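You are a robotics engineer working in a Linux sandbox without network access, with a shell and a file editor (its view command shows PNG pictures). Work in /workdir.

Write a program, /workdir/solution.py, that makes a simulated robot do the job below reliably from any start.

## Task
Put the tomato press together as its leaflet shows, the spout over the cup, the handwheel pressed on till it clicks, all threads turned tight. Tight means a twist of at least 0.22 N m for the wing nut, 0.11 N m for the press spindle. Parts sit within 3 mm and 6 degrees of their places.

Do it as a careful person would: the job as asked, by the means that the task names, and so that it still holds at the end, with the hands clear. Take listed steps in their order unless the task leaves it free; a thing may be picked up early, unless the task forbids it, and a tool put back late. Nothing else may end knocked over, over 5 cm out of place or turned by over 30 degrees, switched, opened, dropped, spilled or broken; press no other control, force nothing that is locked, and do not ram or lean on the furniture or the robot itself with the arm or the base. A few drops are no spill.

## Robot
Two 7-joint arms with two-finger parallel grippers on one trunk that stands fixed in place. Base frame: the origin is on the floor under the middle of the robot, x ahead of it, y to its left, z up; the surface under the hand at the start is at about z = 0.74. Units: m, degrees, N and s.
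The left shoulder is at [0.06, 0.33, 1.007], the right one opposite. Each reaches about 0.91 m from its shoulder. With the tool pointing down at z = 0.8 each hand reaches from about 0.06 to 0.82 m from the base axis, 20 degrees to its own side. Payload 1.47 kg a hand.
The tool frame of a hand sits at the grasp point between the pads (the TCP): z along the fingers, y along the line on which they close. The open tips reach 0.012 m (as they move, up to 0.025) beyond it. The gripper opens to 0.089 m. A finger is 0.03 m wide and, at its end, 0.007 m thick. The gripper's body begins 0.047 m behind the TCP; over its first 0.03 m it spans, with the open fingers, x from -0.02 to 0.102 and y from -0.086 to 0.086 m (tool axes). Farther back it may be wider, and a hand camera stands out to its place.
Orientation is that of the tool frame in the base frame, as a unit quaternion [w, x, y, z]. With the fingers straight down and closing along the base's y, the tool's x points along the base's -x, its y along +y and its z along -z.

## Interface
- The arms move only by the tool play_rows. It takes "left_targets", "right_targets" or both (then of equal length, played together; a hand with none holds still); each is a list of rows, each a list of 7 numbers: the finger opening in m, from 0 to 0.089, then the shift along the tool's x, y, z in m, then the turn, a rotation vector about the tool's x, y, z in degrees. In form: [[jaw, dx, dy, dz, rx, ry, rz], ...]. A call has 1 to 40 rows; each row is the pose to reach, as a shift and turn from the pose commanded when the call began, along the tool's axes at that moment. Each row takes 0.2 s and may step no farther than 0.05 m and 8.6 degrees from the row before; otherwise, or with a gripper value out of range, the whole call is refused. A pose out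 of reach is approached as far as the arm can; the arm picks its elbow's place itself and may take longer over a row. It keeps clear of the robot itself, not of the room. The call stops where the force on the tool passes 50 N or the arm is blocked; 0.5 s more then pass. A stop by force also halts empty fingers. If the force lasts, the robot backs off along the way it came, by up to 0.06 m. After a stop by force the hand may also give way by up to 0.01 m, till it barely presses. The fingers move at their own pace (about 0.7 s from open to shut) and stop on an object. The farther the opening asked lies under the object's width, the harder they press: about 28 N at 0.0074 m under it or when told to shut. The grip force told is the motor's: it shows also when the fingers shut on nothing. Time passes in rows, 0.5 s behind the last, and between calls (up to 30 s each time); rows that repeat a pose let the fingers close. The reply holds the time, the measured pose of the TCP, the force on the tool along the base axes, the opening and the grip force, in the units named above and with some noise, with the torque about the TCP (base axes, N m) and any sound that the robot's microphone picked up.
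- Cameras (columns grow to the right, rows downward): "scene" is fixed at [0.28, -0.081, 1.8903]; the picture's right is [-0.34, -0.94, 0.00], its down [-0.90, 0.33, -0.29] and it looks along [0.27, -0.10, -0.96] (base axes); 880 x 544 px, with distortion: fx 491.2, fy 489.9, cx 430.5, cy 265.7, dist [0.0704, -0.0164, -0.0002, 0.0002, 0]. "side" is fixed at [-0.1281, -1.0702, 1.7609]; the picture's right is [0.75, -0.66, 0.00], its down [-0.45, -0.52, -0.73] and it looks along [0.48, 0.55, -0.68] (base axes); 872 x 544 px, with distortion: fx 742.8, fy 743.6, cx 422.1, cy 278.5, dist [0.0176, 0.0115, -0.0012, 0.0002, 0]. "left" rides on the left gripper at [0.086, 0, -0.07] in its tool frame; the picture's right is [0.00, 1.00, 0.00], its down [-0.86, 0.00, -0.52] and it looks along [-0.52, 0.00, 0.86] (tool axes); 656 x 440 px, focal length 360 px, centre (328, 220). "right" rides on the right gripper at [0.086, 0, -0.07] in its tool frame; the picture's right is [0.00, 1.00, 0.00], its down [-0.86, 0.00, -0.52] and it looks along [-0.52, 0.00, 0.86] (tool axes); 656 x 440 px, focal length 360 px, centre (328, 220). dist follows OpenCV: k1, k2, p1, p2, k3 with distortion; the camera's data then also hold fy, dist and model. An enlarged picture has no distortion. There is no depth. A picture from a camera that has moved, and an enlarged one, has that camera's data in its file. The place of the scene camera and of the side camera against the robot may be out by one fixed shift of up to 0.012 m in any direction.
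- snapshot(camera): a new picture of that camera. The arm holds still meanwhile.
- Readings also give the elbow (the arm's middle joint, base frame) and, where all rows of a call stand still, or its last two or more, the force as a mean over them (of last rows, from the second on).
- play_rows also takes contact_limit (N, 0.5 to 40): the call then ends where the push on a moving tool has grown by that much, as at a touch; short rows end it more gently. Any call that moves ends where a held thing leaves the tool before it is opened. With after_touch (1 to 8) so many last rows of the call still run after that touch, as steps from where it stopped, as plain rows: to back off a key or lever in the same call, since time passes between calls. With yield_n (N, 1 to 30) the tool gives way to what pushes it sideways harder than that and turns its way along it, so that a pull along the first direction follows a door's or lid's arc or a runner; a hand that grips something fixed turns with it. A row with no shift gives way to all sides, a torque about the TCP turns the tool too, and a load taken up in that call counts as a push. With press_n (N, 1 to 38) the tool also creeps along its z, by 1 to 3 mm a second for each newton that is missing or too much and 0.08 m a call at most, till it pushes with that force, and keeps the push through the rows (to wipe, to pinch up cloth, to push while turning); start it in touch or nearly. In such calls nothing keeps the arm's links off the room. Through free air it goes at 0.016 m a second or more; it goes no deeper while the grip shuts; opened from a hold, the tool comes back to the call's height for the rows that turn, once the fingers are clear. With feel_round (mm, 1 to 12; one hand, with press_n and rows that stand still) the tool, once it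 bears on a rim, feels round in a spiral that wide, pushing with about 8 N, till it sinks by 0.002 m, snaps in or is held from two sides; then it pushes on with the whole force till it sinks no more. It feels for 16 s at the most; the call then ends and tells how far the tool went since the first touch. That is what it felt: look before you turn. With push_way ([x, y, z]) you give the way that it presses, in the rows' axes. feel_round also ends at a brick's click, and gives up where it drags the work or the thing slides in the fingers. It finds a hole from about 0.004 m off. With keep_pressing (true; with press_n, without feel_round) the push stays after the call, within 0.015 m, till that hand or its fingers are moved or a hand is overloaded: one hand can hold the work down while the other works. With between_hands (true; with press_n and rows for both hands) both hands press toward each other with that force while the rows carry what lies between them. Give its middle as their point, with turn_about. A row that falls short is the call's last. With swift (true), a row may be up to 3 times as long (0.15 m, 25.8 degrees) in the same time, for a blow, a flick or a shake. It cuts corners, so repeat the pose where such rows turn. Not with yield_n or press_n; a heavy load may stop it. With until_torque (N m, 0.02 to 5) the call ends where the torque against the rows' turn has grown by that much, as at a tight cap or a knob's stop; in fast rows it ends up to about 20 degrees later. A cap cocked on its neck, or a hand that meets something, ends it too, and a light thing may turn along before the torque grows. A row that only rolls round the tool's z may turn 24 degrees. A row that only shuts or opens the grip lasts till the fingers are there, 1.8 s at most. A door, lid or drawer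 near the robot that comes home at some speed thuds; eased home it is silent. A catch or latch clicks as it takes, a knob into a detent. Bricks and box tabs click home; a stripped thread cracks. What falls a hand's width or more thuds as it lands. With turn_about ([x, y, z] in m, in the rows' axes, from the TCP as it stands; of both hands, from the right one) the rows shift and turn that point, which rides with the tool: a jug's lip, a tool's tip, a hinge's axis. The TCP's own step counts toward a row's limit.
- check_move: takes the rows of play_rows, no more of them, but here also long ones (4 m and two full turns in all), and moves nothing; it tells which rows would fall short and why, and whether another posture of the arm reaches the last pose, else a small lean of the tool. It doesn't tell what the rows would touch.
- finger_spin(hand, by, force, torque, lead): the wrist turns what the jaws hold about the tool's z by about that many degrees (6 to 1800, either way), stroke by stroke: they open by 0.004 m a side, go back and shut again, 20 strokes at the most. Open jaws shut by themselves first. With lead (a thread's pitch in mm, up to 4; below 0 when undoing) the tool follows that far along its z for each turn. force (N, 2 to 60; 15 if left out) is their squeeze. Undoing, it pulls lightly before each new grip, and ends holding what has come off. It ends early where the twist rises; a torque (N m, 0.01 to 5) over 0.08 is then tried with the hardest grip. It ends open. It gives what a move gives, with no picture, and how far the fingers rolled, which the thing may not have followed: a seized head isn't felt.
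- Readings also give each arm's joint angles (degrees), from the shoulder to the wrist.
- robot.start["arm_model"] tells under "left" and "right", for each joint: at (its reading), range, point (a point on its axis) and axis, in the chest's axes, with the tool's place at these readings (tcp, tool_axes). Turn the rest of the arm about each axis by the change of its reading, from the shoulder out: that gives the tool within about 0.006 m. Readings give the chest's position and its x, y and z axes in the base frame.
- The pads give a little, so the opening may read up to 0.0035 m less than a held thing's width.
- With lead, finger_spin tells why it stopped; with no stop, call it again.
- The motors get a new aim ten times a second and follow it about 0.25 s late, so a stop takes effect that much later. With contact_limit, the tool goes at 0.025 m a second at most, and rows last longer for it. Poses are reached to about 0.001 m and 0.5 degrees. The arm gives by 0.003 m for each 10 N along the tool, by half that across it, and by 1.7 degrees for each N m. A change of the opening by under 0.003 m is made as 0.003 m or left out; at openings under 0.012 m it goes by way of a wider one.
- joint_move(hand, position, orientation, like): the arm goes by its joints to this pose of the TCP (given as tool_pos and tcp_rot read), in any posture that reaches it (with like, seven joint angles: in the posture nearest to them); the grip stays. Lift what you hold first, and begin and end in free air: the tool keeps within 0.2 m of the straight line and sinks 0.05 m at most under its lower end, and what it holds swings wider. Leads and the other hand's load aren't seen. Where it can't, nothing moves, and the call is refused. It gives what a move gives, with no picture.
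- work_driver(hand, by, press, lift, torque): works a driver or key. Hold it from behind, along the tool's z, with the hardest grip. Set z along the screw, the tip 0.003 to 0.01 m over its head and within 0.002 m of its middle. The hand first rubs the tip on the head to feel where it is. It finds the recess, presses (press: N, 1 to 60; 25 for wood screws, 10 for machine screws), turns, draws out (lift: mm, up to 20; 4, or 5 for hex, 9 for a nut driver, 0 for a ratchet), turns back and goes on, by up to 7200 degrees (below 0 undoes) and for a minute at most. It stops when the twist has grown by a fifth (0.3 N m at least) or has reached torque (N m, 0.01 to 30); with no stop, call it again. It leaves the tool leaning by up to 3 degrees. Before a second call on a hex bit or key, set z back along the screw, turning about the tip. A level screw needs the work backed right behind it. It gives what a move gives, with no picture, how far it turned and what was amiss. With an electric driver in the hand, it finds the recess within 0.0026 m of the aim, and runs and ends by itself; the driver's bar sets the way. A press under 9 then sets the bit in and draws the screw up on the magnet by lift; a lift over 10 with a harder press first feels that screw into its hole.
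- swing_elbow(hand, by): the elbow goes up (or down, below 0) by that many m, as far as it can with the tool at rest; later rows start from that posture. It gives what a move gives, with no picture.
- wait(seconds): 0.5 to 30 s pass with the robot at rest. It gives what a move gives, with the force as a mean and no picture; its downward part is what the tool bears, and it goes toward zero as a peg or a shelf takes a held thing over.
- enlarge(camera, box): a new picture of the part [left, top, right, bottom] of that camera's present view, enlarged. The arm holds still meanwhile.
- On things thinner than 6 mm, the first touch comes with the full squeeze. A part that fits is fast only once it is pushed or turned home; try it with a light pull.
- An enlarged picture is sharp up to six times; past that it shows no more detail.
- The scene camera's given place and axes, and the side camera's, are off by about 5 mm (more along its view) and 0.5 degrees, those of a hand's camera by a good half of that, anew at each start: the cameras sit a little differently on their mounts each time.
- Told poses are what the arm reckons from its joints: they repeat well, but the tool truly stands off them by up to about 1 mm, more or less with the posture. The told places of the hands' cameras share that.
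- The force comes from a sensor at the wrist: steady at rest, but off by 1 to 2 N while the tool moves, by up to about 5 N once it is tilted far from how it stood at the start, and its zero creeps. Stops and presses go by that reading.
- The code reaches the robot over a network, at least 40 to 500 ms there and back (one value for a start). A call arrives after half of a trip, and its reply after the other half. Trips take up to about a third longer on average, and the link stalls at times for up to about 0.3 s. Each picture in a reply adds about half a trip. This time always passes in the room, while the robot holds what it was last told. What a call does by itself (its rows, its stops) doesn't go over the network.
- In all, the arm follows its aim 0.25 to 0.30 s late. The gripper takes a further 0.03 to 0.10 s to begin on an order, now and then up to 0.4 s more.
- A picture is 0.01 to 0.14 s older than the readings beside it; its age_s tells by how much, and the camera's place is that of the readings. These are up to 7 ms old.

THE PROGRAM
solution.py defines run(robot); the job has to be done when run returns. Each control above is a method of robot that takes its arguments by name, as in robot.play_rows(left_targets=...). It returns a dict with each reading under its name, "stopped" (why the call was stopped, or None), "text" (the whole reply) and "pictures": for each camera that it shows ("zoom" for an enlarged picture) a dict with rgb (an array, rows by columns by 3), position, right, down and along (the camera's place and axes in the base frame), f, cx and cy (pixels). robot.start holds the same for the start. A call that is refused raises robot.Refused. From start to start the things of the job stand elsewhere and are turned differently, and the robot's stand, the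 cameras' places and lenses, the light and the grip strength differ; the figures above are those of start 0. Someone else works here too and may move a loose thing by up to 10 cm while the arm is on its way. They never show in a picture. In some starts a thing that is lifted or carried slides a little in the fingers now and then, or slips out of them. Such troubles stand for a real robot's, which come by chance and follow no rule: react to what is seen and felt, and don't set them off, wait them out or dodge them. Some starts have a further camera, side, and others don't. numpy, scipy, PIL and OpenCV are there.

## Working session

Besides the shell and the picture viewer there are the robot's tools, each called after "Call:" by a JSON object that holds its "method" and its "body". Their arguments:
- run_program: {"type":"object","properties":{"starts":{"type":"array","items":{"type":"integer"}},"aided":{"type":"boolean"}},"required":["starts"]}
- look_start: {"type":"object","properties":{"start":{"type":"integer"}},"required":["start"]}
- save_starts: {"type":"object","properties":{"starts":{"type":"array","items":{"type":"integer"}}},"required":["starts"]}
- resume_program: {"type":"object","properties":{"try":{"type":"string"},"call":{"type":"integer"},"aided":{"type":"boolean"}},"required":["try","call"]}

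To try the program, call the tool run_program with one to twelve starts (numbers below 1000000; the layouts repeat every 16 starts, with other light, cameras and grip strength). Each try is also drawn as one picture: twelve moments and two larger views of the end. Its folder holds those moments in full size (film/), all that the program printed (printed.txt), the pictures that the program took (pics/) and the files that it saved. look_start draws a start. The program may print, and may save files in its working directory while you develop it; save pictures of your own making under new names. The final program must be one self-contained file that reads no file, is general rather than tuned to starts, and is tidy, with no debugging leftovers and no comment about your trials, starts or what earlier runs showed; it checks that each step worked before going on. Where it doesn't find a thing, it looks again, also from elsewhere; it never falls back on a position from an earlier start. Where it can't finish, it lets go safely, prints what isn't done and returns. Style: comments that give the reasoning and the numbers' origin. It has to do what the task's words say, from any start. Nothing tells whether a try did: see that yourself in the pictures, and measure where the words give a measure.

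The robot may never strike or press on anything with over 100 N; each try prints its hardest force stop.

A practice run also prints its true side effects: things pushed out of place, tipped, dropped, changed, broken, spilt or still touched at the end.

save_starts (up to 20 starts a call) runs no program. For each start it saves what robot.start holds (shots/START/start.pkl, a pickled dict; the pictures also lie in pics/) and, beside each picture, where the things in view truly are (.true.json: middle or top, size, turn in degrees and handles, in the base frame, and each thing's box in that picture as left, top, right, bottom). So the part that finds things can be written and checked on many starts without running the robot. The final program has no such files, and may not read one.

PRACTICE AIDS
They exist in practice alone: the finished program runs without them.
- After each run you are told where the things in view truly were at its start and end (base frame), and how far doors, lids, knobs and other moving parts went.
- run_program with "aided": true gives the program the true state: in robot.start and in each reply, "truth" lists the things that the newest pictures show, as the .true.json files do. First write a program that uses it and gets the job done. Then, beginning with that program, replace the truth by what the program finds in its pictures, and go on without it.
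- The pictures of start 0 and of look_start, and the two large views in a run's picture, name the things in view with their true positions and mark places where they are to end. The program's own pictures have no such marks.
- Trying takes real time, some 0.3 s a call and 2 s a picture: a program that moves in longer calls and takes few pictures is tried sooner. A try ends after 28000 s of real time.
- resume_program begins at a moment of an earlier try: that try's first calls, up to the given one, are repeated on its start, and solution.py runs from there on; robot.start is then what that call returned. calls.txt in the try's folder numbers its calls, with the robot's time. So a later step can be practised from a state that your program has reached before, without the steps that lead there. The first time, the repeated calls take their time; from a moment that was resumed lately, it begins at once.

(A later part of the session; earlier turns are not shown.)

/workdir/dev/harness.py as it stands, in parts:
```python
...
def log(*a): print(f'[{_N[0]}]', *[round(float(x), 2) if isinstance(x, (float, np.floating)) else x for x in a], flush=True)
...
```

Call:
{"method": "run_program", "body": {"starts": [96,97,98,99,100,101,102,103,105,109], "aided": true}}

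```text
start 96: the program ran to its end; ended at 1770 s after 874 calls; force stops 0; side effects: tp washer1 is still touched; picture: runs/033_start96/film.png
truly, at the start (base frame, m): juice cup middle [0.377, -0.172, 0.77], turned -100.0 degrees; seed sieve middle [0.334, -0.008, 0.75], turned 148.0 degrees; juice pan middle [0.668, 0.023, 0.751], turned -88.0 degrees; drain tray middle [0.533, 0.236, 0.749], turned 77.0 degrees; press basket middle [0.52, -0.435, 0.776], turned -90.0 degrees; pressing plate middle [0.637, -0.428, 0.781], turned -88.0 degrees; thrust pad middle [0.423, -0.369, 0.749], turned -40.0 degrees; spacer tube middle [0.561, -0.547, 0.814], turned -90.0 degrees; washer middle [0.491, -0.547, 0.772], turned -90.0 degrees; spacer tube middle [0.618, -0.547, 0.814], turned -90.0 degrees; washer middle [0.491, -0.601, 0.772], turned -90.0 degrees; crossbeam middle [0.731, -0.235, 0.748], turned -86.0 degrees; wing nut middle [0.901, -0.425, 0.751], turned 175.0 degrees; wing nut middle [0.866, -0.474, 0.751], turned 166.0 degrees; press spindle middle [0.512, -0.721, 0.753], turned -140.0 degrees; handwheel middle [0.759, -0.462, 0.754], turned -101.0 degrees
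truly, at the end (base frame, m):

start 97: the program ran to its end; ended at 1931 s after 950 calls; force stops 1, the hardest at 50 N; side effects: none; picture: runs/033_start97/film.png
truly, at the start (base frame, m): juice cup middle [0.408, 0.094, 0.77], turned -50.0 degrees; seed sieve middle [0.513, 0.343, 0.75], turned -124.0 degrees; juice pan middle [0.669, 0.264, 0.751], turned -89.0 degrees; drain tray middle [0.709, 0.49, 0.749], turned 25.0 degrees; press basket middle [0.564, -0.186, 0.776], turned 10.0 degrees; pressing plate middle [0.697, -0.19, 0.781], turned -80.0 degrees; thrust pad middle [0.712, -0.423, 0.749], turned -118.0 degrees; spacer tube middle [0.662, -0.294, 0.814], turned -93.0 degrees; washer middle [0.592, -0.291, 0.772], turned -93.0 degrees; spacer tube middle [0.719, -0.298, 0.814], turned -93.0 degrees; washer middle [0.589, -0.345, 0.772], turned -93.0 degrees; crossbeam middle [0.759, 0.005, 0.748], turned 91.0 degrees; wing nut middle [0.444, -0.26, 0.751], turned 19.0 degrees; wing nut middle [0.912, -0.193, 0.751], turned -151.0 degrees; press spindle middle [0.583, -0.455, 0.753], turned -79.0 degrees; handwheel middle [0.814, -0.199, 0.754], turned -91.0 degrees
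truly, at the end (base frame, m): juice cup middle [0.564, 0.014, 0.782], turned -68.0 degrees; seed sieve middle [0.563, 0.014, 0.806], turned 141.0 degrees; juice pan middle [0.659, 0.016, 0.831], turned -90.0 degrees; drain tray middle [0.671, 0.016, 0.833], turned -21.0 degrees; press basket middle [0.67, 0.015, 0.864], turned 49.0 degrees; pressing plate middle [0.67, 0.014, 0.869], turned -55.0 degrees; thrust pad middle [0.67, 0.014, 0.913], turned -38.0 degrees; spacer tube middle [0.671, 0.109, 0.876], turned -106.0 degrees; washer middle [0.67, 0.109, 0.945], turned -17.0 degrees; spacer tube middle [0.67, -0.079, 0.876], turned -95.0 degrees; washer middle [0.594, -0.33, 0.763], turned -75.0 degrees; crossbeam middle [0.67, 0.015, 0.936], turned 90.0 degrees; wing nut middle [0.444, -0.26, 0.751], turned 19.0 degrees; wing nut middle [0.912, -0.193, 0.751], turned -151.0 degrees; press spindle middle [0.583, -0.455, 0.753], turned -79.0 degrees; handwheel middle [0.814, -0.199, 0.754], turned -91.0 degrees

start 98: the program ran to its end; ended at 2218 s after 976 calls; force stops 0; side effects: tp pad is still touched; picture: runs/033_start98/film.png
truly, at the start (base frame, m): juice cup middle [0.384, -0.234, 0.77], turned -32.0 degrees; seed sieve middle [0.456, 0.059, 0.75], turned -142.0 degrees; juice pan middle [0.609, 0.04, 0.751], turned -86.0 degrees; drain tray middle [0.477, 0.261, 0.749], turned 94.0 degrees; press basket middle [0.526, -0.433, 0.776], turned -90.0 degrees; pressing plate middle [0.643, -0.435, 0.781], turned -89.0 degrees; thrust pad middle [0.407, -0.506, 0.749], turned 10.0 degrees; spacer tube middle [0.608, -0.558, 0.814], turned -80.0 degrees; washer middle [0.539, -0.57, 0.772], turned -80.0 degrees;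 spacer tube middle [0.665, -0.548, 0.814], turned -80.0 degrees; washer middle [0.549, -0.623, 0.772], turned -80.0 degrees; crossbeam middle [0.745, -0.281, 0.748], turned -94.0 degrees; wing nut middle [0.769, -0.457, 0.751], turned 72.0 degrees; wing nut middle [0.416, -0.597, 0.751], turned 177.0 degrees; press spindle middle [0.362, -0.334, 0.753], turned 104.0 degrees; handwheel middle [0.905, -0.503, 0.754], turned 139.0 degrees
truly, at the end (base frame, m): juice cup middle [0.515, -0.235, 0.782], turned 143.0 degrees; seed sieve middle [0.515, -0.235, 0.806], turned -150.0 degrees; juice pan middle [0.608, -0.236, 0.831], turned -90.0 degrees; drain tray middle [0.622, -0.236, 0.833], turned -44.0 degrees; press basket middle [0.622, -0.235, 0.864], turned -41.0 degrees; pressing plate middle [0.623, -0.234, 0.869], turned -43.0 degrees; thrust pad middle [0.621, -0.236, 0.934], turned -115.0 degrees; spacer tube middle [0.608, -0.558, 0.814], turned -80.0 degrees; washer middle [0.539, -0.57, 0.772], turned -80.0 degrees; spacer tube middle [0.665, -0.548, 0.814], turned -80.0 degrees; washer middle [0.549, -0.623, 0.772], turned -80.0 degrees; crossbeam middle [0.745, -0.281, 0.748], turned -94.0 degrees; wing nut middle [0.769, -0.457, 0.751], turned 72.0 degrees; wing nut middle [0.416, -0.597, 0.751], turned 177.0 degrees; press spindle middle [0.362, -0.334, 0.753], turned 104.0 degrees; handwheel middle [0.905, -0.503, 0.754], turned 139.0 degrees

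start 99: the program ran to its end; ended at 1786 s after 914 calls; force stops 0; side effects: none; picture: runs/033_start99/film.png
truly, at the start (base frame, m): juice cup middle [0.449, -0.041, 0.77], turned -151.0 degrees; seed sieve middle [0.472, 0.054, 0.75], turned -93.0 degrees; juice pan middle [0.713, 0.177, 0.751], turned -89.0 degrees; drain tray middle [0.651, 0.387, 0.749], turned -57.0 degrees; press basket middle [0.423, -0.273, 0.776], turned -168.0 degrees; pressing plate middle [0.778, -0.296, 0.781], turned -88.0 degrees; thrust pad middle [0.608, -0.351, 0.749], turned 37.0 degrees; spacer tube middle [0.628, -0.406, 0.814], turned -92.0 degrees; washer middle [0.558, -0.404, 0.772], turned -92.0 degrees; spacer tube middle [0.685, -0.407, 0.814], turned -92.0 degrees; washer middle [0.556, -0.458, 0.772], turned -92.0 degrees; crossbeam middle [0.791, -0.067, 0.748], turned -85.0 degrees; wing nut middle [0.665, -0.292, 0.751], turned 105.0 degrees; wing nut middle [0.653, -0.567, 0.751], turned -116.0 degrees; press spindle middle [0.786, -0.481, 0.753], turned -160.0 degrees; handwheel middle [0.86, -0.435, 0.754], turned 21.0 degrees
truly, at the end (base frame, m): juice cup middle [0.565, -0.085, 0.782], turned -156.0 degrees; seed sieve middle [0.565, -0.085, 0.806], turned -108.0 degrees; juice pan middle [0.657, -0.084, 0.831], turned -90.0 degrees; drain tray middle [0.669, -0.084, 0.833], turned -42.0 degrees; press basket middle [0.669, -0.085, 0.864], turned -152.0 degrees; pressing plate middle [0.67, -0.085, 0.869], turned -71.0 degrees; thrust pad middle [0.671, -0.085, 0.913], turned -180.0 degrees; spacer tube middle [0.669, 0.009, 0.876], turned -25.0 degrees; washer middle [0.675, -0.145, 0.945], turned -81.0 degrees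; spacer tube middle [0.67, -0.179, 0.876], turned -74.0 degrees; washer middle [0.671, 0.009, 0.945], turned -79.0 degrees; crossbeam middle [0.669, -0.085, 0.936], turned -90.0 degrees; wing nut middle [0.665, -0.292, 0.751], turned 105.0 degrees; wing nut middle [0.653, -0.565, 0.751], turned -102.0 degrees; press spindle middle [0.786, -0.481, 0.753], turned -160.0 degrees; handwheel middle [0.86, -0.435, 0.754], turned 21.0 degrees

start 100: the program ran to its end; ended at 1481 s after 678 calls; force stops 0; side effects: tp pad is still touched; picture: runs/033_start100/film.png
truly, at the start (base frame, m): juice cup middle [0.423, -0.065, 0.77], turned 63.0 degrees; seed sieve middle [0.363, 0.07, 0.75], turned -51.0 degrees; juice pan middle [0.648, 0.053, 0.751], turned -81.0 degrees; drain tray middle [0.623, 0.253, 0.749], turned -174.0 degrees; press basket middle [0.369, -0.254, 0.776], turned -165.0 degrees; pressing plate middle [0.669, -0.42, 0.781], turned -93.0 degrees; thrust pad middle [0.547, -0.448, 0.749], turned 166.0 degrees; spacer tube middle [0.606, -0.531, 0.814], turned -91.0 degrees; washer middle [0.536, -0.53, 0.772], turned -91.0 degrees; spacer tube middle [0.663, -0.532, 0.814], turned -91.0 degrees; washer middle [0.535, -0.584, 0.772], turned -91.0 degrees; crossbeam middle [0.731, -0.24, 0.748], turned -102.0 degrees; wing nut middle [0.311, -0.557, 0.751], turned 59.0 degrees; wing nut middle [0.755, -0.503, 0.751], turned 21.0 degrees; press spindle middle [0.36, -0.493, 0.753], turned 149.0 degrees; handwheel middle [0.899, -0.367, 0.754], turned 125.0 degrees
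truly, at the end (base frame, m): juice cup middle [0.514, -0.235, 0.782], turned 47.0 degrees; seed sieve middle [0.514, -0.234, 0.806], turned -91.0 degrees; juice pan middle [0.609, -0.234, 0.831], turned -90.0 degrees; drain tray middle [0.62, -0.233, 0.833], turned -123.0 degrees; press basket middle [0.62, -0.234, 0.864], turned -158.0 degrees; pressing plate middle [0.62, -0.235, 0.869], turned -73.0 degrees; thrust pad middle [0.17, -0.15, 0.742], turned -122.0 degrees; spacer tube middle [0.606, -0.531, 0.814], turned -91.0 degrees; washer middle [0.536, -0.53, 0.772], turned -91.0 degrees; spacer tube middle [0.663, -0.532, 0.814], turned -91.0 degrees; washer middle [0.535, -0.584, 0.772], turned -91.0 degrees; crossbeam middle [0.731, -0.24, 0.748], turned -102.0 degrees; wing nut middle [0.311, -0.557, 0.751], turned 59.0 degrees; wing nut middle [0.755, -0.503, 0.751], turned 21.0 degrees; press spindle middle [0.36, -0.493, 0.753], turned 149.0 degrees; handwheel middle [0.899, -0.367, 0.754], turned 125.0 degrees

start 101: the program ran to its end; ended at 2343 s after 1118 calls; force stops 1, the hardest at 50 N; side effects: tp washer2 is still touched; picture: runs/033_start101/film.png
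truly, at the start (base frame, m): juice cup middle [0.436, 0.227, 0.77], turned 62.0 degrees; seed sieve middle [0.454, 0.085, 0.75], turned -71.0 degrees; juice pan middle [0.685, 0.277, 0.751], turned -84.0 degrees; drain tray middle [0.629, 0.494, 0.749], turned -102.0 degrees; press basket middle [0.42, -0.196, 0.776], turned -156.0 degrees; pressing plate middle [0.676, -0.18, 0.781], turned -104.0 degrees; thrust pad middle [0.695, -0.453, 0.749], turned 27.0 degrees; spacer tube middle [0.654, -0.299, 0.814], turned -90.0 degrees; washer middle [0.584, -0.299, 0.772], turned -90.0 degrees; spacer tube middle [0.711, -0.3, 0.814], turned -90.0 degrees; washer middle [0.583, -0.353, 0.772], turned -90.0 degrees; crossbeam middle [0.793, 0.017, 0.748], turned -90.0 degrees; wing nut middle [0.761, -0.427, 0.751], turned -53.0 degrees; wing nut middle [0.815, -0.331, 0.751], turned 143.0 degrees; press spindle middle [0.498, -0.347, 0.753], turned 24.0 degrees; handwheel middle [0.88, -0.133, 0.754], turned -86.0 degrees
truly, at the end (base frame, m): juice cup middle [0.565, 0.016, 0.782], turned 52.0 degrees; seed sieve middle [0.565, 0.016, 0.806], turned -76.0 degrees; juice pan middle [0.659, 0.016, 0.831], turned -90.0 degrees; drain tray middle [0.671, 0.018, 0.833], turned -147.0 degrees; press basket middle [0.671, 0.016, 0.864], turned -147.0 degrees; pressing plate middle [0.67, 0.015, 0.869], turned -93.0 degrees; thrust pad middle [0.67, 0.016, 0.913], turned -38.0 degrees; spacer tube middle [0.67, 0.109, 0.876], turned 143.0 degrees; washer middle [0.67, 0.109, 0.945], turned 66.0 degrees; spacer tube middle [0.671, -0.078, 0.876], turned -62.0 degrees; washer middle [0.647, -0.22, 0.741], turned -88.0 degrees; crossbeam middle [0.67, 0.014, 0.936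], turned -90.0 degrees; wing nut middle [0.761, -0.427, 0.751], turned -53.0 degrees; wing nut middle [0.815, -0.331, 0.751], turned 143.0 degrees; press spindle middle [0.498, -0.347, 0.753], turned 24.0 degrees; handwheel middle [0.88, -0.133, 0.754], turned -86.0 degrees

start 102: the program ran to its end; ended at 3330 s after 1510 calls; force stops 0; side effects: none; picture: runs/033_start102/film.png
truly, at the start (base frame, m): juice cup middle [0.402, 0.071, 0.77], turned 27.0 degrees; seed sieve middle [0.431, 0.228, 0.75], turned -98.0 degrees; juice pan middle [0.68, 0.28, 0.751], turned 1.0 degrees; drain tray middle [0.412, 0.476, 0.749], turned 142.0 degrees; press basket middle [0.397, -0.108, 0.776], turned 61.0 degrees; pressing plate middle [0.585, -0.181, 0.781], turned -83.0 degrees; thrust pad middle [0.676, -0.445, 0.749], turned 161.0 degrees; spacer tube middle [0.64, -0.306, 0.814], turned -84.0 degrees; washer middle [0.571, -0.313, 0.772], turned -84.0 degrees; spacer tube middle [0.697, -0.3, 0.814], turned -84.0 degrees; washer middle [0.576, -0.367, 0.772], turned -84.0 degrees; crossbeam middle [0.784, 0.057, 0.748], turned -88.0 degrees; wing nut middle [0.354, -0.226, 0.751], turned -48.0 degrees; wing nut middle [0.484, -0.227, 0.751], turned 91.0 degrees; press spindle middle [0.738, -0.174, 0.753], turned 77.0 degrees; handwheel middle [0.902, -0.221, 0.754], turned 19.0 degrees
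truly, at the end (base frame, m): juice cup middle [0.563, 0.015, 0.782], turned 28.0 degrees; seed sieve middle [0.564, 0.015, 0.806], turned -96.0 degrees; juice pan middle [0.656, 0.014, 0.831], turned -90.0 degrees; drain tray middle [0.667, 0.014, 0.833], turned 97.0 degrees; press basket middle [0.665, 0.015, 0.864], turned 79.0 degrees; pressing plate middle [0.663, 0.015, 0.869], turned -59.0 degrees; thrust pad middle [0.664, 0.015, 0.913], turned -169.0 degrees; spacer tube middle [0.669, -0.079, 0.876], turned -65.0 degrees; washer middle [0.67, 0.109, 0.945], turned 176.0 degrees; spacer tube middle [0.67, 0.109, 0.876], turned -18.0 degrees; washer middle [0.669, -0.079, 0.945], turned -40.0 degrees; crossbeam middle [0.67, 0.014, 0.936], turned -90.0 degrees; wing nut middle [0.67, -0.079, 0.964], turned 135.0 degrees; wing nut middle [0.67, 0.109, 0.964], turned 106.0 degrees; press spindle middle [0.67, 0.014, 0.976], turned -168.0 degrees; handwheel middle [0.902, -0.221, 0.754], turned 19.0 degrees

start 103: the program ran to its end; ended at 1029 s after 510 calls; force stops 0; side effects: none; picture: runs/033_start103/film.png
truly, at the start (base frame, m): juice cup middle [0.51, 0.262, 0.77], turned -22.0 degrees; seed sieve middle [0.731, 0.445, 0.75], turned 144.0 degrees; juice pan middle [0.733, 0.267, 0.751], turned -86.0 degrees; drain tray middle [0.486, 0.47, 0.749], turned -180.0 degrees; press basket middle [0.568, -0.186, 0.776], turned -97.0 degrees; pressing plate middle [0.766, -0.182, 0.781], turned -98.0 degrees; thrust pad middle [0.724, -0.454, 0.749], turned -57.0 degrees; spacer tube middle [0.648, -0.306, 0.814], turned -83.0 degrees; washer middle [0.578, -0.314, 0.772], turned -83.0 degrees; spacer tube middle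 [0.704, -0.299, 0.814], turned -83.0 degrees; washer middle [0.584, -0.367, 0.772], turned -83.0 degrees; crossbeam middle [0.809, 0.02, 0.748], turned -90.0 degrees; wing nut middle [0.663, -0.181, 0.751], turned -52.0 degrees; wing nut middle [0.62, -0.458, 0.751], turned -92.0 degrees; press spindle middle [0.433, -0.308, 0.753], turned 179.0 degrees; handwheel middle [0.871, -0.336, 0.754], turned 166.0 degrees
truly, at the end (base frame, m): juice cup middle [0.564, 0.015, 0.782], turned -45.0 degrees; seed sieve middle [0.564, 0.015, 0.806], turned 137.0 degrees; juice pan middle [0.657, 0.014, 0.831], turned -90.0 degrees; drain tray middle [0.669, 0.014, 0.833], turned 140.0 degrees; press basket middle [0.67, 0.015, 0.864], turned -59.0 degrees; pressing plate middle [0.67, 0.015, 0.869], turned -79.0 degrees; thrust pad middle [0.879, -0.31, 0.759], turned -138.0 degrees; spacer tube middle [0.648, -0.306, 0.814], turned -83.0 degrees; washer middle [0.578, -0.314, 0.772], turned -83.0 degrees; spacer tube middle [0.704, -0.299, 0.814], turned -83.0 degrees; washer middle [0.584, -0.367, 0.772], turned -83.0 degrees; crossbeam middle [0.809, 0.02, 0.748], turned -90.0 degrees; wing nut middle [0.663, -0.181, 0.751], turned -52.0 degrees; wing nut middle [0.62, -0.458, 0.751], turned -92.0 degrees; press spindle middle [0.433, -0.308, 0.753], turned 179.0 degrees; handwheel middle [0.871, -0.336, 0.754], turned 157.0 degrees

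start 105: the program ran to its end; ended at 5505 s after 2215 calls; force stops 0; side effects: none; picture: runs/033_start105/film.png
truly, at the start (base frame, m): juice cup middle [0.476, 0.04, 0.77], turned -82.0 degrees; seed sieve middle [0.634, 0.377, 0.75], turned -175.0 degrees; juice pan middle [0.712, 0.165, 0.751], turned -92.0 degrees; drain tray middle [0.489, 0.264, 0.749], turned -95.0 degrees; press basket middle [0.566, -0.282, 0.776], turned -86.0 degrees; pressing plate middle [0.714, -0.29, 0.781], turned -63.0 degrees; thrust pad middle [0.479, -0.296, 0.749], turned -12.0 degrees; spacer tube middle [0.623, -0.406, 0.814], turned -86.0 degrees; washer middle [0.553, -0.411, 0.772], turned -86.0 degrees; spacer tube middle [0.68, -0.402, 0.814], turned -86.0 degrees; washer middle [0.557, -0.465, 0.772], turned -86.0 degrees; crossbeam middle [0.761, -0.097, 0.748], turned -92.0 degrees; wing nut middle [0.677, -0.545, 0.751], turned -16.0 degrees; wing nut middle [0.519, -0.526, 0.751], turned 174.0 degrees; press spindle middle [0.351, -0.34, 0.753], turned 23.0 degrees; handwheel middle [0.852, -0.468, 0.754], turned 37.0 degrees
truly, at the end (base frame, m): juice cup middle [0.564, -0.085, 0.782], turned -97.0 degrees; seed sieve middle [0.564, -0.085, 0.806], turned 148.0 degrees; juice pan middle [0.657, -0.086, 0.831], turned -90.0 degrees; drain tray middle [0.67, -0.086, 0.833], turned -141.0 degrees; press basket middle [0.669, -0.084, 0.864], turned -68.0 degrees; pressing plate middle [0.671, -0.084, 0.869], turned -50.0 degrees; thrust pad middle [0.671, -0.084, 0.913], turned 8.0 degrees; spacer tube middle [0.671, -0.179, 0.876], turned -59.0 degrees; washer middle [0.67, 0.009, 0.945], turned -42.0 degrees; spacer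 tube middle [0.669, 0.009, 0.876], turned -42.0 degrees; washer middle [0.671, -0.179, 0.945], turned 51.0 degrees; crossbeam middle [0.67, -0.085, 0.936], turned -90.0 degrees; wing nut middle [0.67, 0.009, 0.964], turned -90.0 degrees; wing nut middle [0.684, -0.144, 0.954], turned -112.0 degrees; press spindle middle [0.35, -0.339, 0.753], turned 34.0 degrees; handwheel middle [0.852, -0.468, 0.754], turned 37.0 degrees

start 109: the program ran to its end; ended at 1829 s after 895 calls; force stops 0; side effects: tp washer1 is still touched; picture: runs/033_start109/film.png
truly, at the start (base frame, m): juice cup middle [0.454, 0.195, 0.77], turned -117.0 degrees; seed sieve middle [0.555, 0.228, 0.75], turned -40.0 degrees; juice pan middle [0.733, 0.314, 0.751], turned -89.0 degrees; drain tray middle [0.515, 0.416, 0.749], turned 141.0 degrees; press basket middle [0.41, 0.037, 0.776], turned 10.0 degrees; pressing plate middle [0.919, -0.176, 0.781], turned 18.0 degrees; thrust pad middle [0.814, -0.267, 0.749], turned -107.0 degrees; spacer tube middle [0.64, -0.303, 0.814], turned -83.0 degrees; washer middle [0.57, -0.311, 0.772], turned -83.0 degrees; spacer tube middle [0.696, -0.296, 0.814], turned -83.0 degrees; washer middle [0.577, -0.364, 0.772], turned -83.0 degrees; crossbeam middle [0.802, 0.03, 0.748], turned -94.0 degrees; wing nut middle [0.545, -0.472, 0.751], turned 152.0 degrees; wing nut middle [0.647, -0.446, 0.751], turned -52.0 degrees; press spindle middle [0.681, -0.21, 0.753], turned -98.0 degrees; handwheel middle [0.466, -0.195, 0.754], turned -157.0 degrees
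truly, at the end (base frame, m): juice cup middle [0.565, 0.015, 0.782], turned -137.0 degrees; seed sieve middle [0.565, 0.016, 0.806], turned 0.0 degrees; juice pan middle [0.658, 0.015, 0.831], turned -90.0 degrees; drain tray middle [0.671, 0.015, 0.833], turned 93.0 degrees; press basket middle [0.67, 0.015, 0.864], turned 12.0 degrees; pressing plate middle [0.67, 0.015, 0.869], turned -12.0 degrees; thrust pad middle [0.671, 0.015, 0.913], turned 159.0 degrees; spacer tube middle [0.671, -0.078, 0.876], turned -58.0 degrees; washer middle [0.438, 0.006, 0.741], turned 70.0 degrees; spacer tube middle [0.671, 0.109, 0.876], turned -95.0 degrees; washer middle [0.578, -0.366, 0.772], turned -83.0 degrees; crossbeam middle [0.67, 0.015, 0.936], turned -90.0 degrees; wing nut middle [0.545, -0.472, 0.751], turned 152.0 degrees; wing nut middle [0.647, -0.446, 0.751], turned -52.0 degrees; press spindle middle [0.679, -0.217, 0.753], turned -100.0 degrees; handwheel middle [0.466, -0.195, 0.754], turned -157.0 degrees
```

```bash
cd /workdir; cat > dev/dr.sh <<'EOF'
#!/bin/bash
# dr.sh run_dir: what happened after each drop
grep -E 'DROP|TROUBLE|EXC|put together| plan |seen |STATE [0-9]|gripped|mounted' /workdir/runs/$1/log.txt | awk '/DROP row|slipped/{f=1} /STATE [0-9]/{f=0} f||/EXC|put together|TROUBLE/' | sed 's/  */ /g; s/moved by \[[^]]*\]//; s/ miss .*//; s/ at \[[^]]*\] goal \[[^]]*\]//; s/TROUBLE/!!/; s/\. / /g; s/\.\]/]/g' | cut -c1-${2:-100}
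EOF
chmod +x dev/dr.sh; for s in 96 97 101 109; do echo "== $s"; dev/dr.sh 033_start$s | tail -32; done
```

```text
== 96
[586] !! DROP row 16 at [ -3 -42 270]
Trouble: DROP row 16 at [ -3 -42 270].
[610] seen washer share 0.36  lean 24.1 foot [-30.4 -41.8 13.4]
[634] seen washer share 0.40  lean 23.8 foot [15.9 76 11 ]
[644] seen washer share 0.38  lean 24.4 foot [12.3 54.7 8.9]
[654] seen washer share 0.40  lean 0.5 foot [-74.5 -11.5 21 ]
[664] seen washer share 0.39  lean 26.4 foot [-105.4 -36.2 30.2]
[674] seen washer share 0.37  lean 25.7 foot [33.8 57.9 21.8]
[738] seen washer share 0.84  lean 0.0 foot [-202.7 -190.5 -0 ]
[748] seen washer share 0.97  lean 0.0 foot [-130 -365.9 30.8]
[758] seen washer share 0.96  lean 0.0 foot [-202.8 -190.7 -0 ]
[758] plan washer right cost 2.0 tilt 0/0 lean 0
[768] !! the part slipped out of the right hand
[792] seen washer share 0.96  lean 0.0 foot [-202.7 -194.1 -0 ]
[792] plan washer right cost 2.0 tilt 0/0 lean 0
[802] gripped 16.8 (want 25)
[802] !! the jaws closed to 17 mm on the washer
[829] seen washer share 0.97  lean 0.0 foot [-202.3 -197.3 -0 ]
[829] plan washer right cost 2.1 tilt 0/0 lean 0
[840] !! the part slipped out of the right hand
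[864] seen washer share 0.96  lean 0.0 foot [-198 -194.7 -0 ]
[864] plan washer right cost 2.0 tilt 0/0 lean 0
[874] !! the part slipped out of the right hand
[874] EXC 5 tries have failed
== 97
[457] seen pad share 0.84  lean 0.0 foot [ 37.7 -467.7 -0 ]
[469] seen pad share 0.88  lean 0.0 foot [ 37.4 -468.1 0 ]
[469] plan pad right cost 0.7 tilt 10/10 lean 0
[479] gripped 25.5 (want 26)
[499] mounted pad share 0.93 off [ 0.1 -0.5 0.9] yaw 0.0
[566] !! DROP row 9 at [ 26 -174 354]
Trouble: DROP row 9 at [ 26 -174 354].
[595] seen tube share 0.70  lean 0.0 foot [ 40.2 -225.6 -0 ]
[605] seen tube share 0.67  lean 0.0 foot [ 39.8 -226.1 -0 ]
[605] plan tube right cost 0.4 tilt 10/10 lean 0
[619] gripped 17.7 (want 18)
[640] mounted tube share 0.64 off [ 0 -0.4 -0.1] yaw 0.0
[741] !! DROP row 2 at [ -73 -309 220]
Trouble: DROP row 2 at [ -73 -309 220].
[768] seen washer share 0.88  lean 0.0 foot [ -72.8 -306.7 30.8]
[768] plan washer right cost 4.0 tilt 20/20 lean 0
[781] gripped 24.9 (want 25)
[805] mounted washer share 0.72 off [ 0.8 0.7 -0.7] yaw 0.0
[831] !! DROP row 7 at [ -46 -297 270]
Trouble: DROP row 7 at [ -46 -297 270].
[838] !! the left arm fell short of its goal
[866] seen washer share 0.21  lean 0.0 foot [ -46.9 -298.3 30.8]
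[890] seen washer share 0.93  lean 23.9 foot [ -70 -337.8 21.9]
[890] plan washer right cost 3.9 tilt 24/0 lean 0
[903] gripped 17.1 (want 25)
[903] !! the jaws closed to 17 mm on the washer
[931] seen washer share 0.85  lean 2.0 foot [ -72.4 -354 20.9]
[931] plan washer right cost 3.9 tilt 2/0 lean 0
[942] gripped 12.8 (want 25)
[942] !! the jaws closed to 13 mm on the washer
[950] !! the left arm fell short of its goal
[950] EXC 5 tries have failed
== 101
[648] !! DROP row 7 at [ 2 -238 353]
Trouble: DROP row 7 at [ 2 -238 353].
[656] !! the left arm fell short of its goal
[684] seen tube share 0.76  lean 89.8 foot [ 11.3 -259 -0.2]
[694] seen tube share 0.71  lean 89.9 foot [ 31.1 -252.5 -0.6]
[694] plan tube right cost 8.2 tilt 40/50 lean 0
[707] gripped 17.9 (want 18)
[730] mounted tube share 0.77 off [ 0.2 -0.3 0.2] yaw 0.0
[876] !! DROP row 4 at [ -89 -313 273]
Trouble: DROP row 4 at [ -89 -313 273].
[884] !! the left arm fell short of its goal
[915] seen washer share 0.96  lean 0.0 foot [ -86.7 -315.1 30.8]
[915] plan washer right cost 4.2 tilt 20/20 lean 0
[926] gripped 23.7 (want 25)
[946] mounted washer share 0.87 off [-0.5 -0.3 0.4] yaw 0.0
[971] !! DROP row 12 at [ -10 -179 271]
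Trouble: DROP row 12 at [ -10 -179 271].
[999] seen washer share 0.07  lean 0.0 foot [ -10.4 -178.1 30.8]
[1023] seen washer share 0.91  lean 0.0 foot [ -22.6 -239.6 0 ]
[1023] plan washer right cost 2.0 tilt 0/0 lean 0
[1031] gripped 16.9 (want 25)
[1031] !! the jaws closed to 17 mm on the washer
[1039] !! the left arm fell short of its goal
[1067] seen washer share 0.93  lean 0.0 foot [ -21.5 -235.6 0 ]
[1067] plan washer right cost 2.1 tilt 0/0 lean 0
[1079] gripped 16.4 (want 25)
[1079] !! the jaws closed to 16 mm on the washer
[1107] seen washer share 0.93  lean 0.0 foot [ -22.9 -233.7 0 ]
[1107] plan washer right cost 2.1 tilt 0/0 lean 0
[1118] gripped 16.4 (want 25)
[1118] !! the jaws closed to 16 mm on the washer
[1118] EXC 5 tries have failed
== 109
[416] seen pad share 0.10  lean 0.0 foot [ 81.8 -131.3 -0 ]
[442] seen pad share 0.82  lean 90.4 foot [ -23.6 -172.1 1.2]
[442] plan pad right cost 5.8 tilt 34/60 lean 0
[454] gripped 25.6 (want 26)
[476] mounted pad share 0.88 off [ 0.4 -0.4 1.9] yaw 0.0
[546] !! DROP row 8 at [ -9 -223 354]
Trouble: DROP row 8 at [ -9 -223 354].
[554] !! the left arm fell short of its goal
[582] seen tube share 0.78  lean 0.0 foot [ -22.6 -278.9 0 ]
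[592] seen tube share 0.81  lean 0.0 foot [ -22.3 -279.8 0 ]
[592] plan tube right cost 0.4 tilt 10/10 lean 0
[604] gripped 17.5 (want 18)
[625] mounted tube share 0.73 off [0.1 0.1 0.8] yaw 0.0
[727] !! DROP row 10 at [ -60 -261 273]
Trouble: DROP row 10 at [ -60 -261 273].
[754] seen washer share 0.81  lean 0.0 foot [ -89.9 -290.5 0 ]
[764] seen washer share 0.82  lean 0.0 foot [ -90.1 -290.3 0 ]
[764] plan washer right cost 6.7 tilt 24/24 lean 0
[773] gripped 16.8 (want 25)
[773] !! the jaws closed to 17 mm on the washer
[781] !! the left arm fell short of its goal
[812] seen washer share 0.79  lean 0.0 foot [ -90.1 -289.2 0 ]
[812] plan washer right cost 4.5 tilt 0/0 lean 0
[823] gripped 24.0 (want 25)
[848] seen washer share 0.95  lean 0.0 foot [-229.8 -0.5 -0 ]
[848] plan washer left cost 2.0 tilt 0/0 lean 0
[858] gripped 16.8 (want 25)
[858] !! the jaws closed to 17 mm on the washer
[883] seen washer share 0.93  lean 0.0 foot [-231.9 -3.8 -0 ]
[883] plan washer left cost 2.0 tilt 0/0 lean 0
[895] !! the part slipped out of the left hand
[895] EXC 5 tries have failed
```

```bash
cd /workdir; wc -l src/*; ls; cat dev/dr.sh
```

```text
     9 src/0_head.py
    91 src/a_math.py
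    97 src/b_arm.py
   206 src/c_vision.py
   258 src/d_parts.py
   219 src/e_plan.py
   292 src/f_hand.py
   318 src/g_find.py
   418 src/h_job.py
  1908 total
dev
pics
runs
shots
solution.py
src
start0
tab.py
tab.txt
#!/bin/bash
# dr.sh run_dir: what happened after each drop
grep -E 'DROP|TROUBLE|EXC|put together| plan |seen |STATE [0-9]|gripped|mounted' /workdir/runs/$1/log.txt | awk '/DROP row|slipped/{f=1} /STATE [0-9]/{f=0} f||/EXC|put together|TROUBLE/' | sed 's/  */ /g; s/moved by \[[^]]*\]//; s/ miss .*//; s/ at \[[^]]*\] goal \[[^]]*\]//; s/TROUBLE/!!/; s/\. / /g; s/\.\]/]/g' | cut -c1-${2:-100}
```

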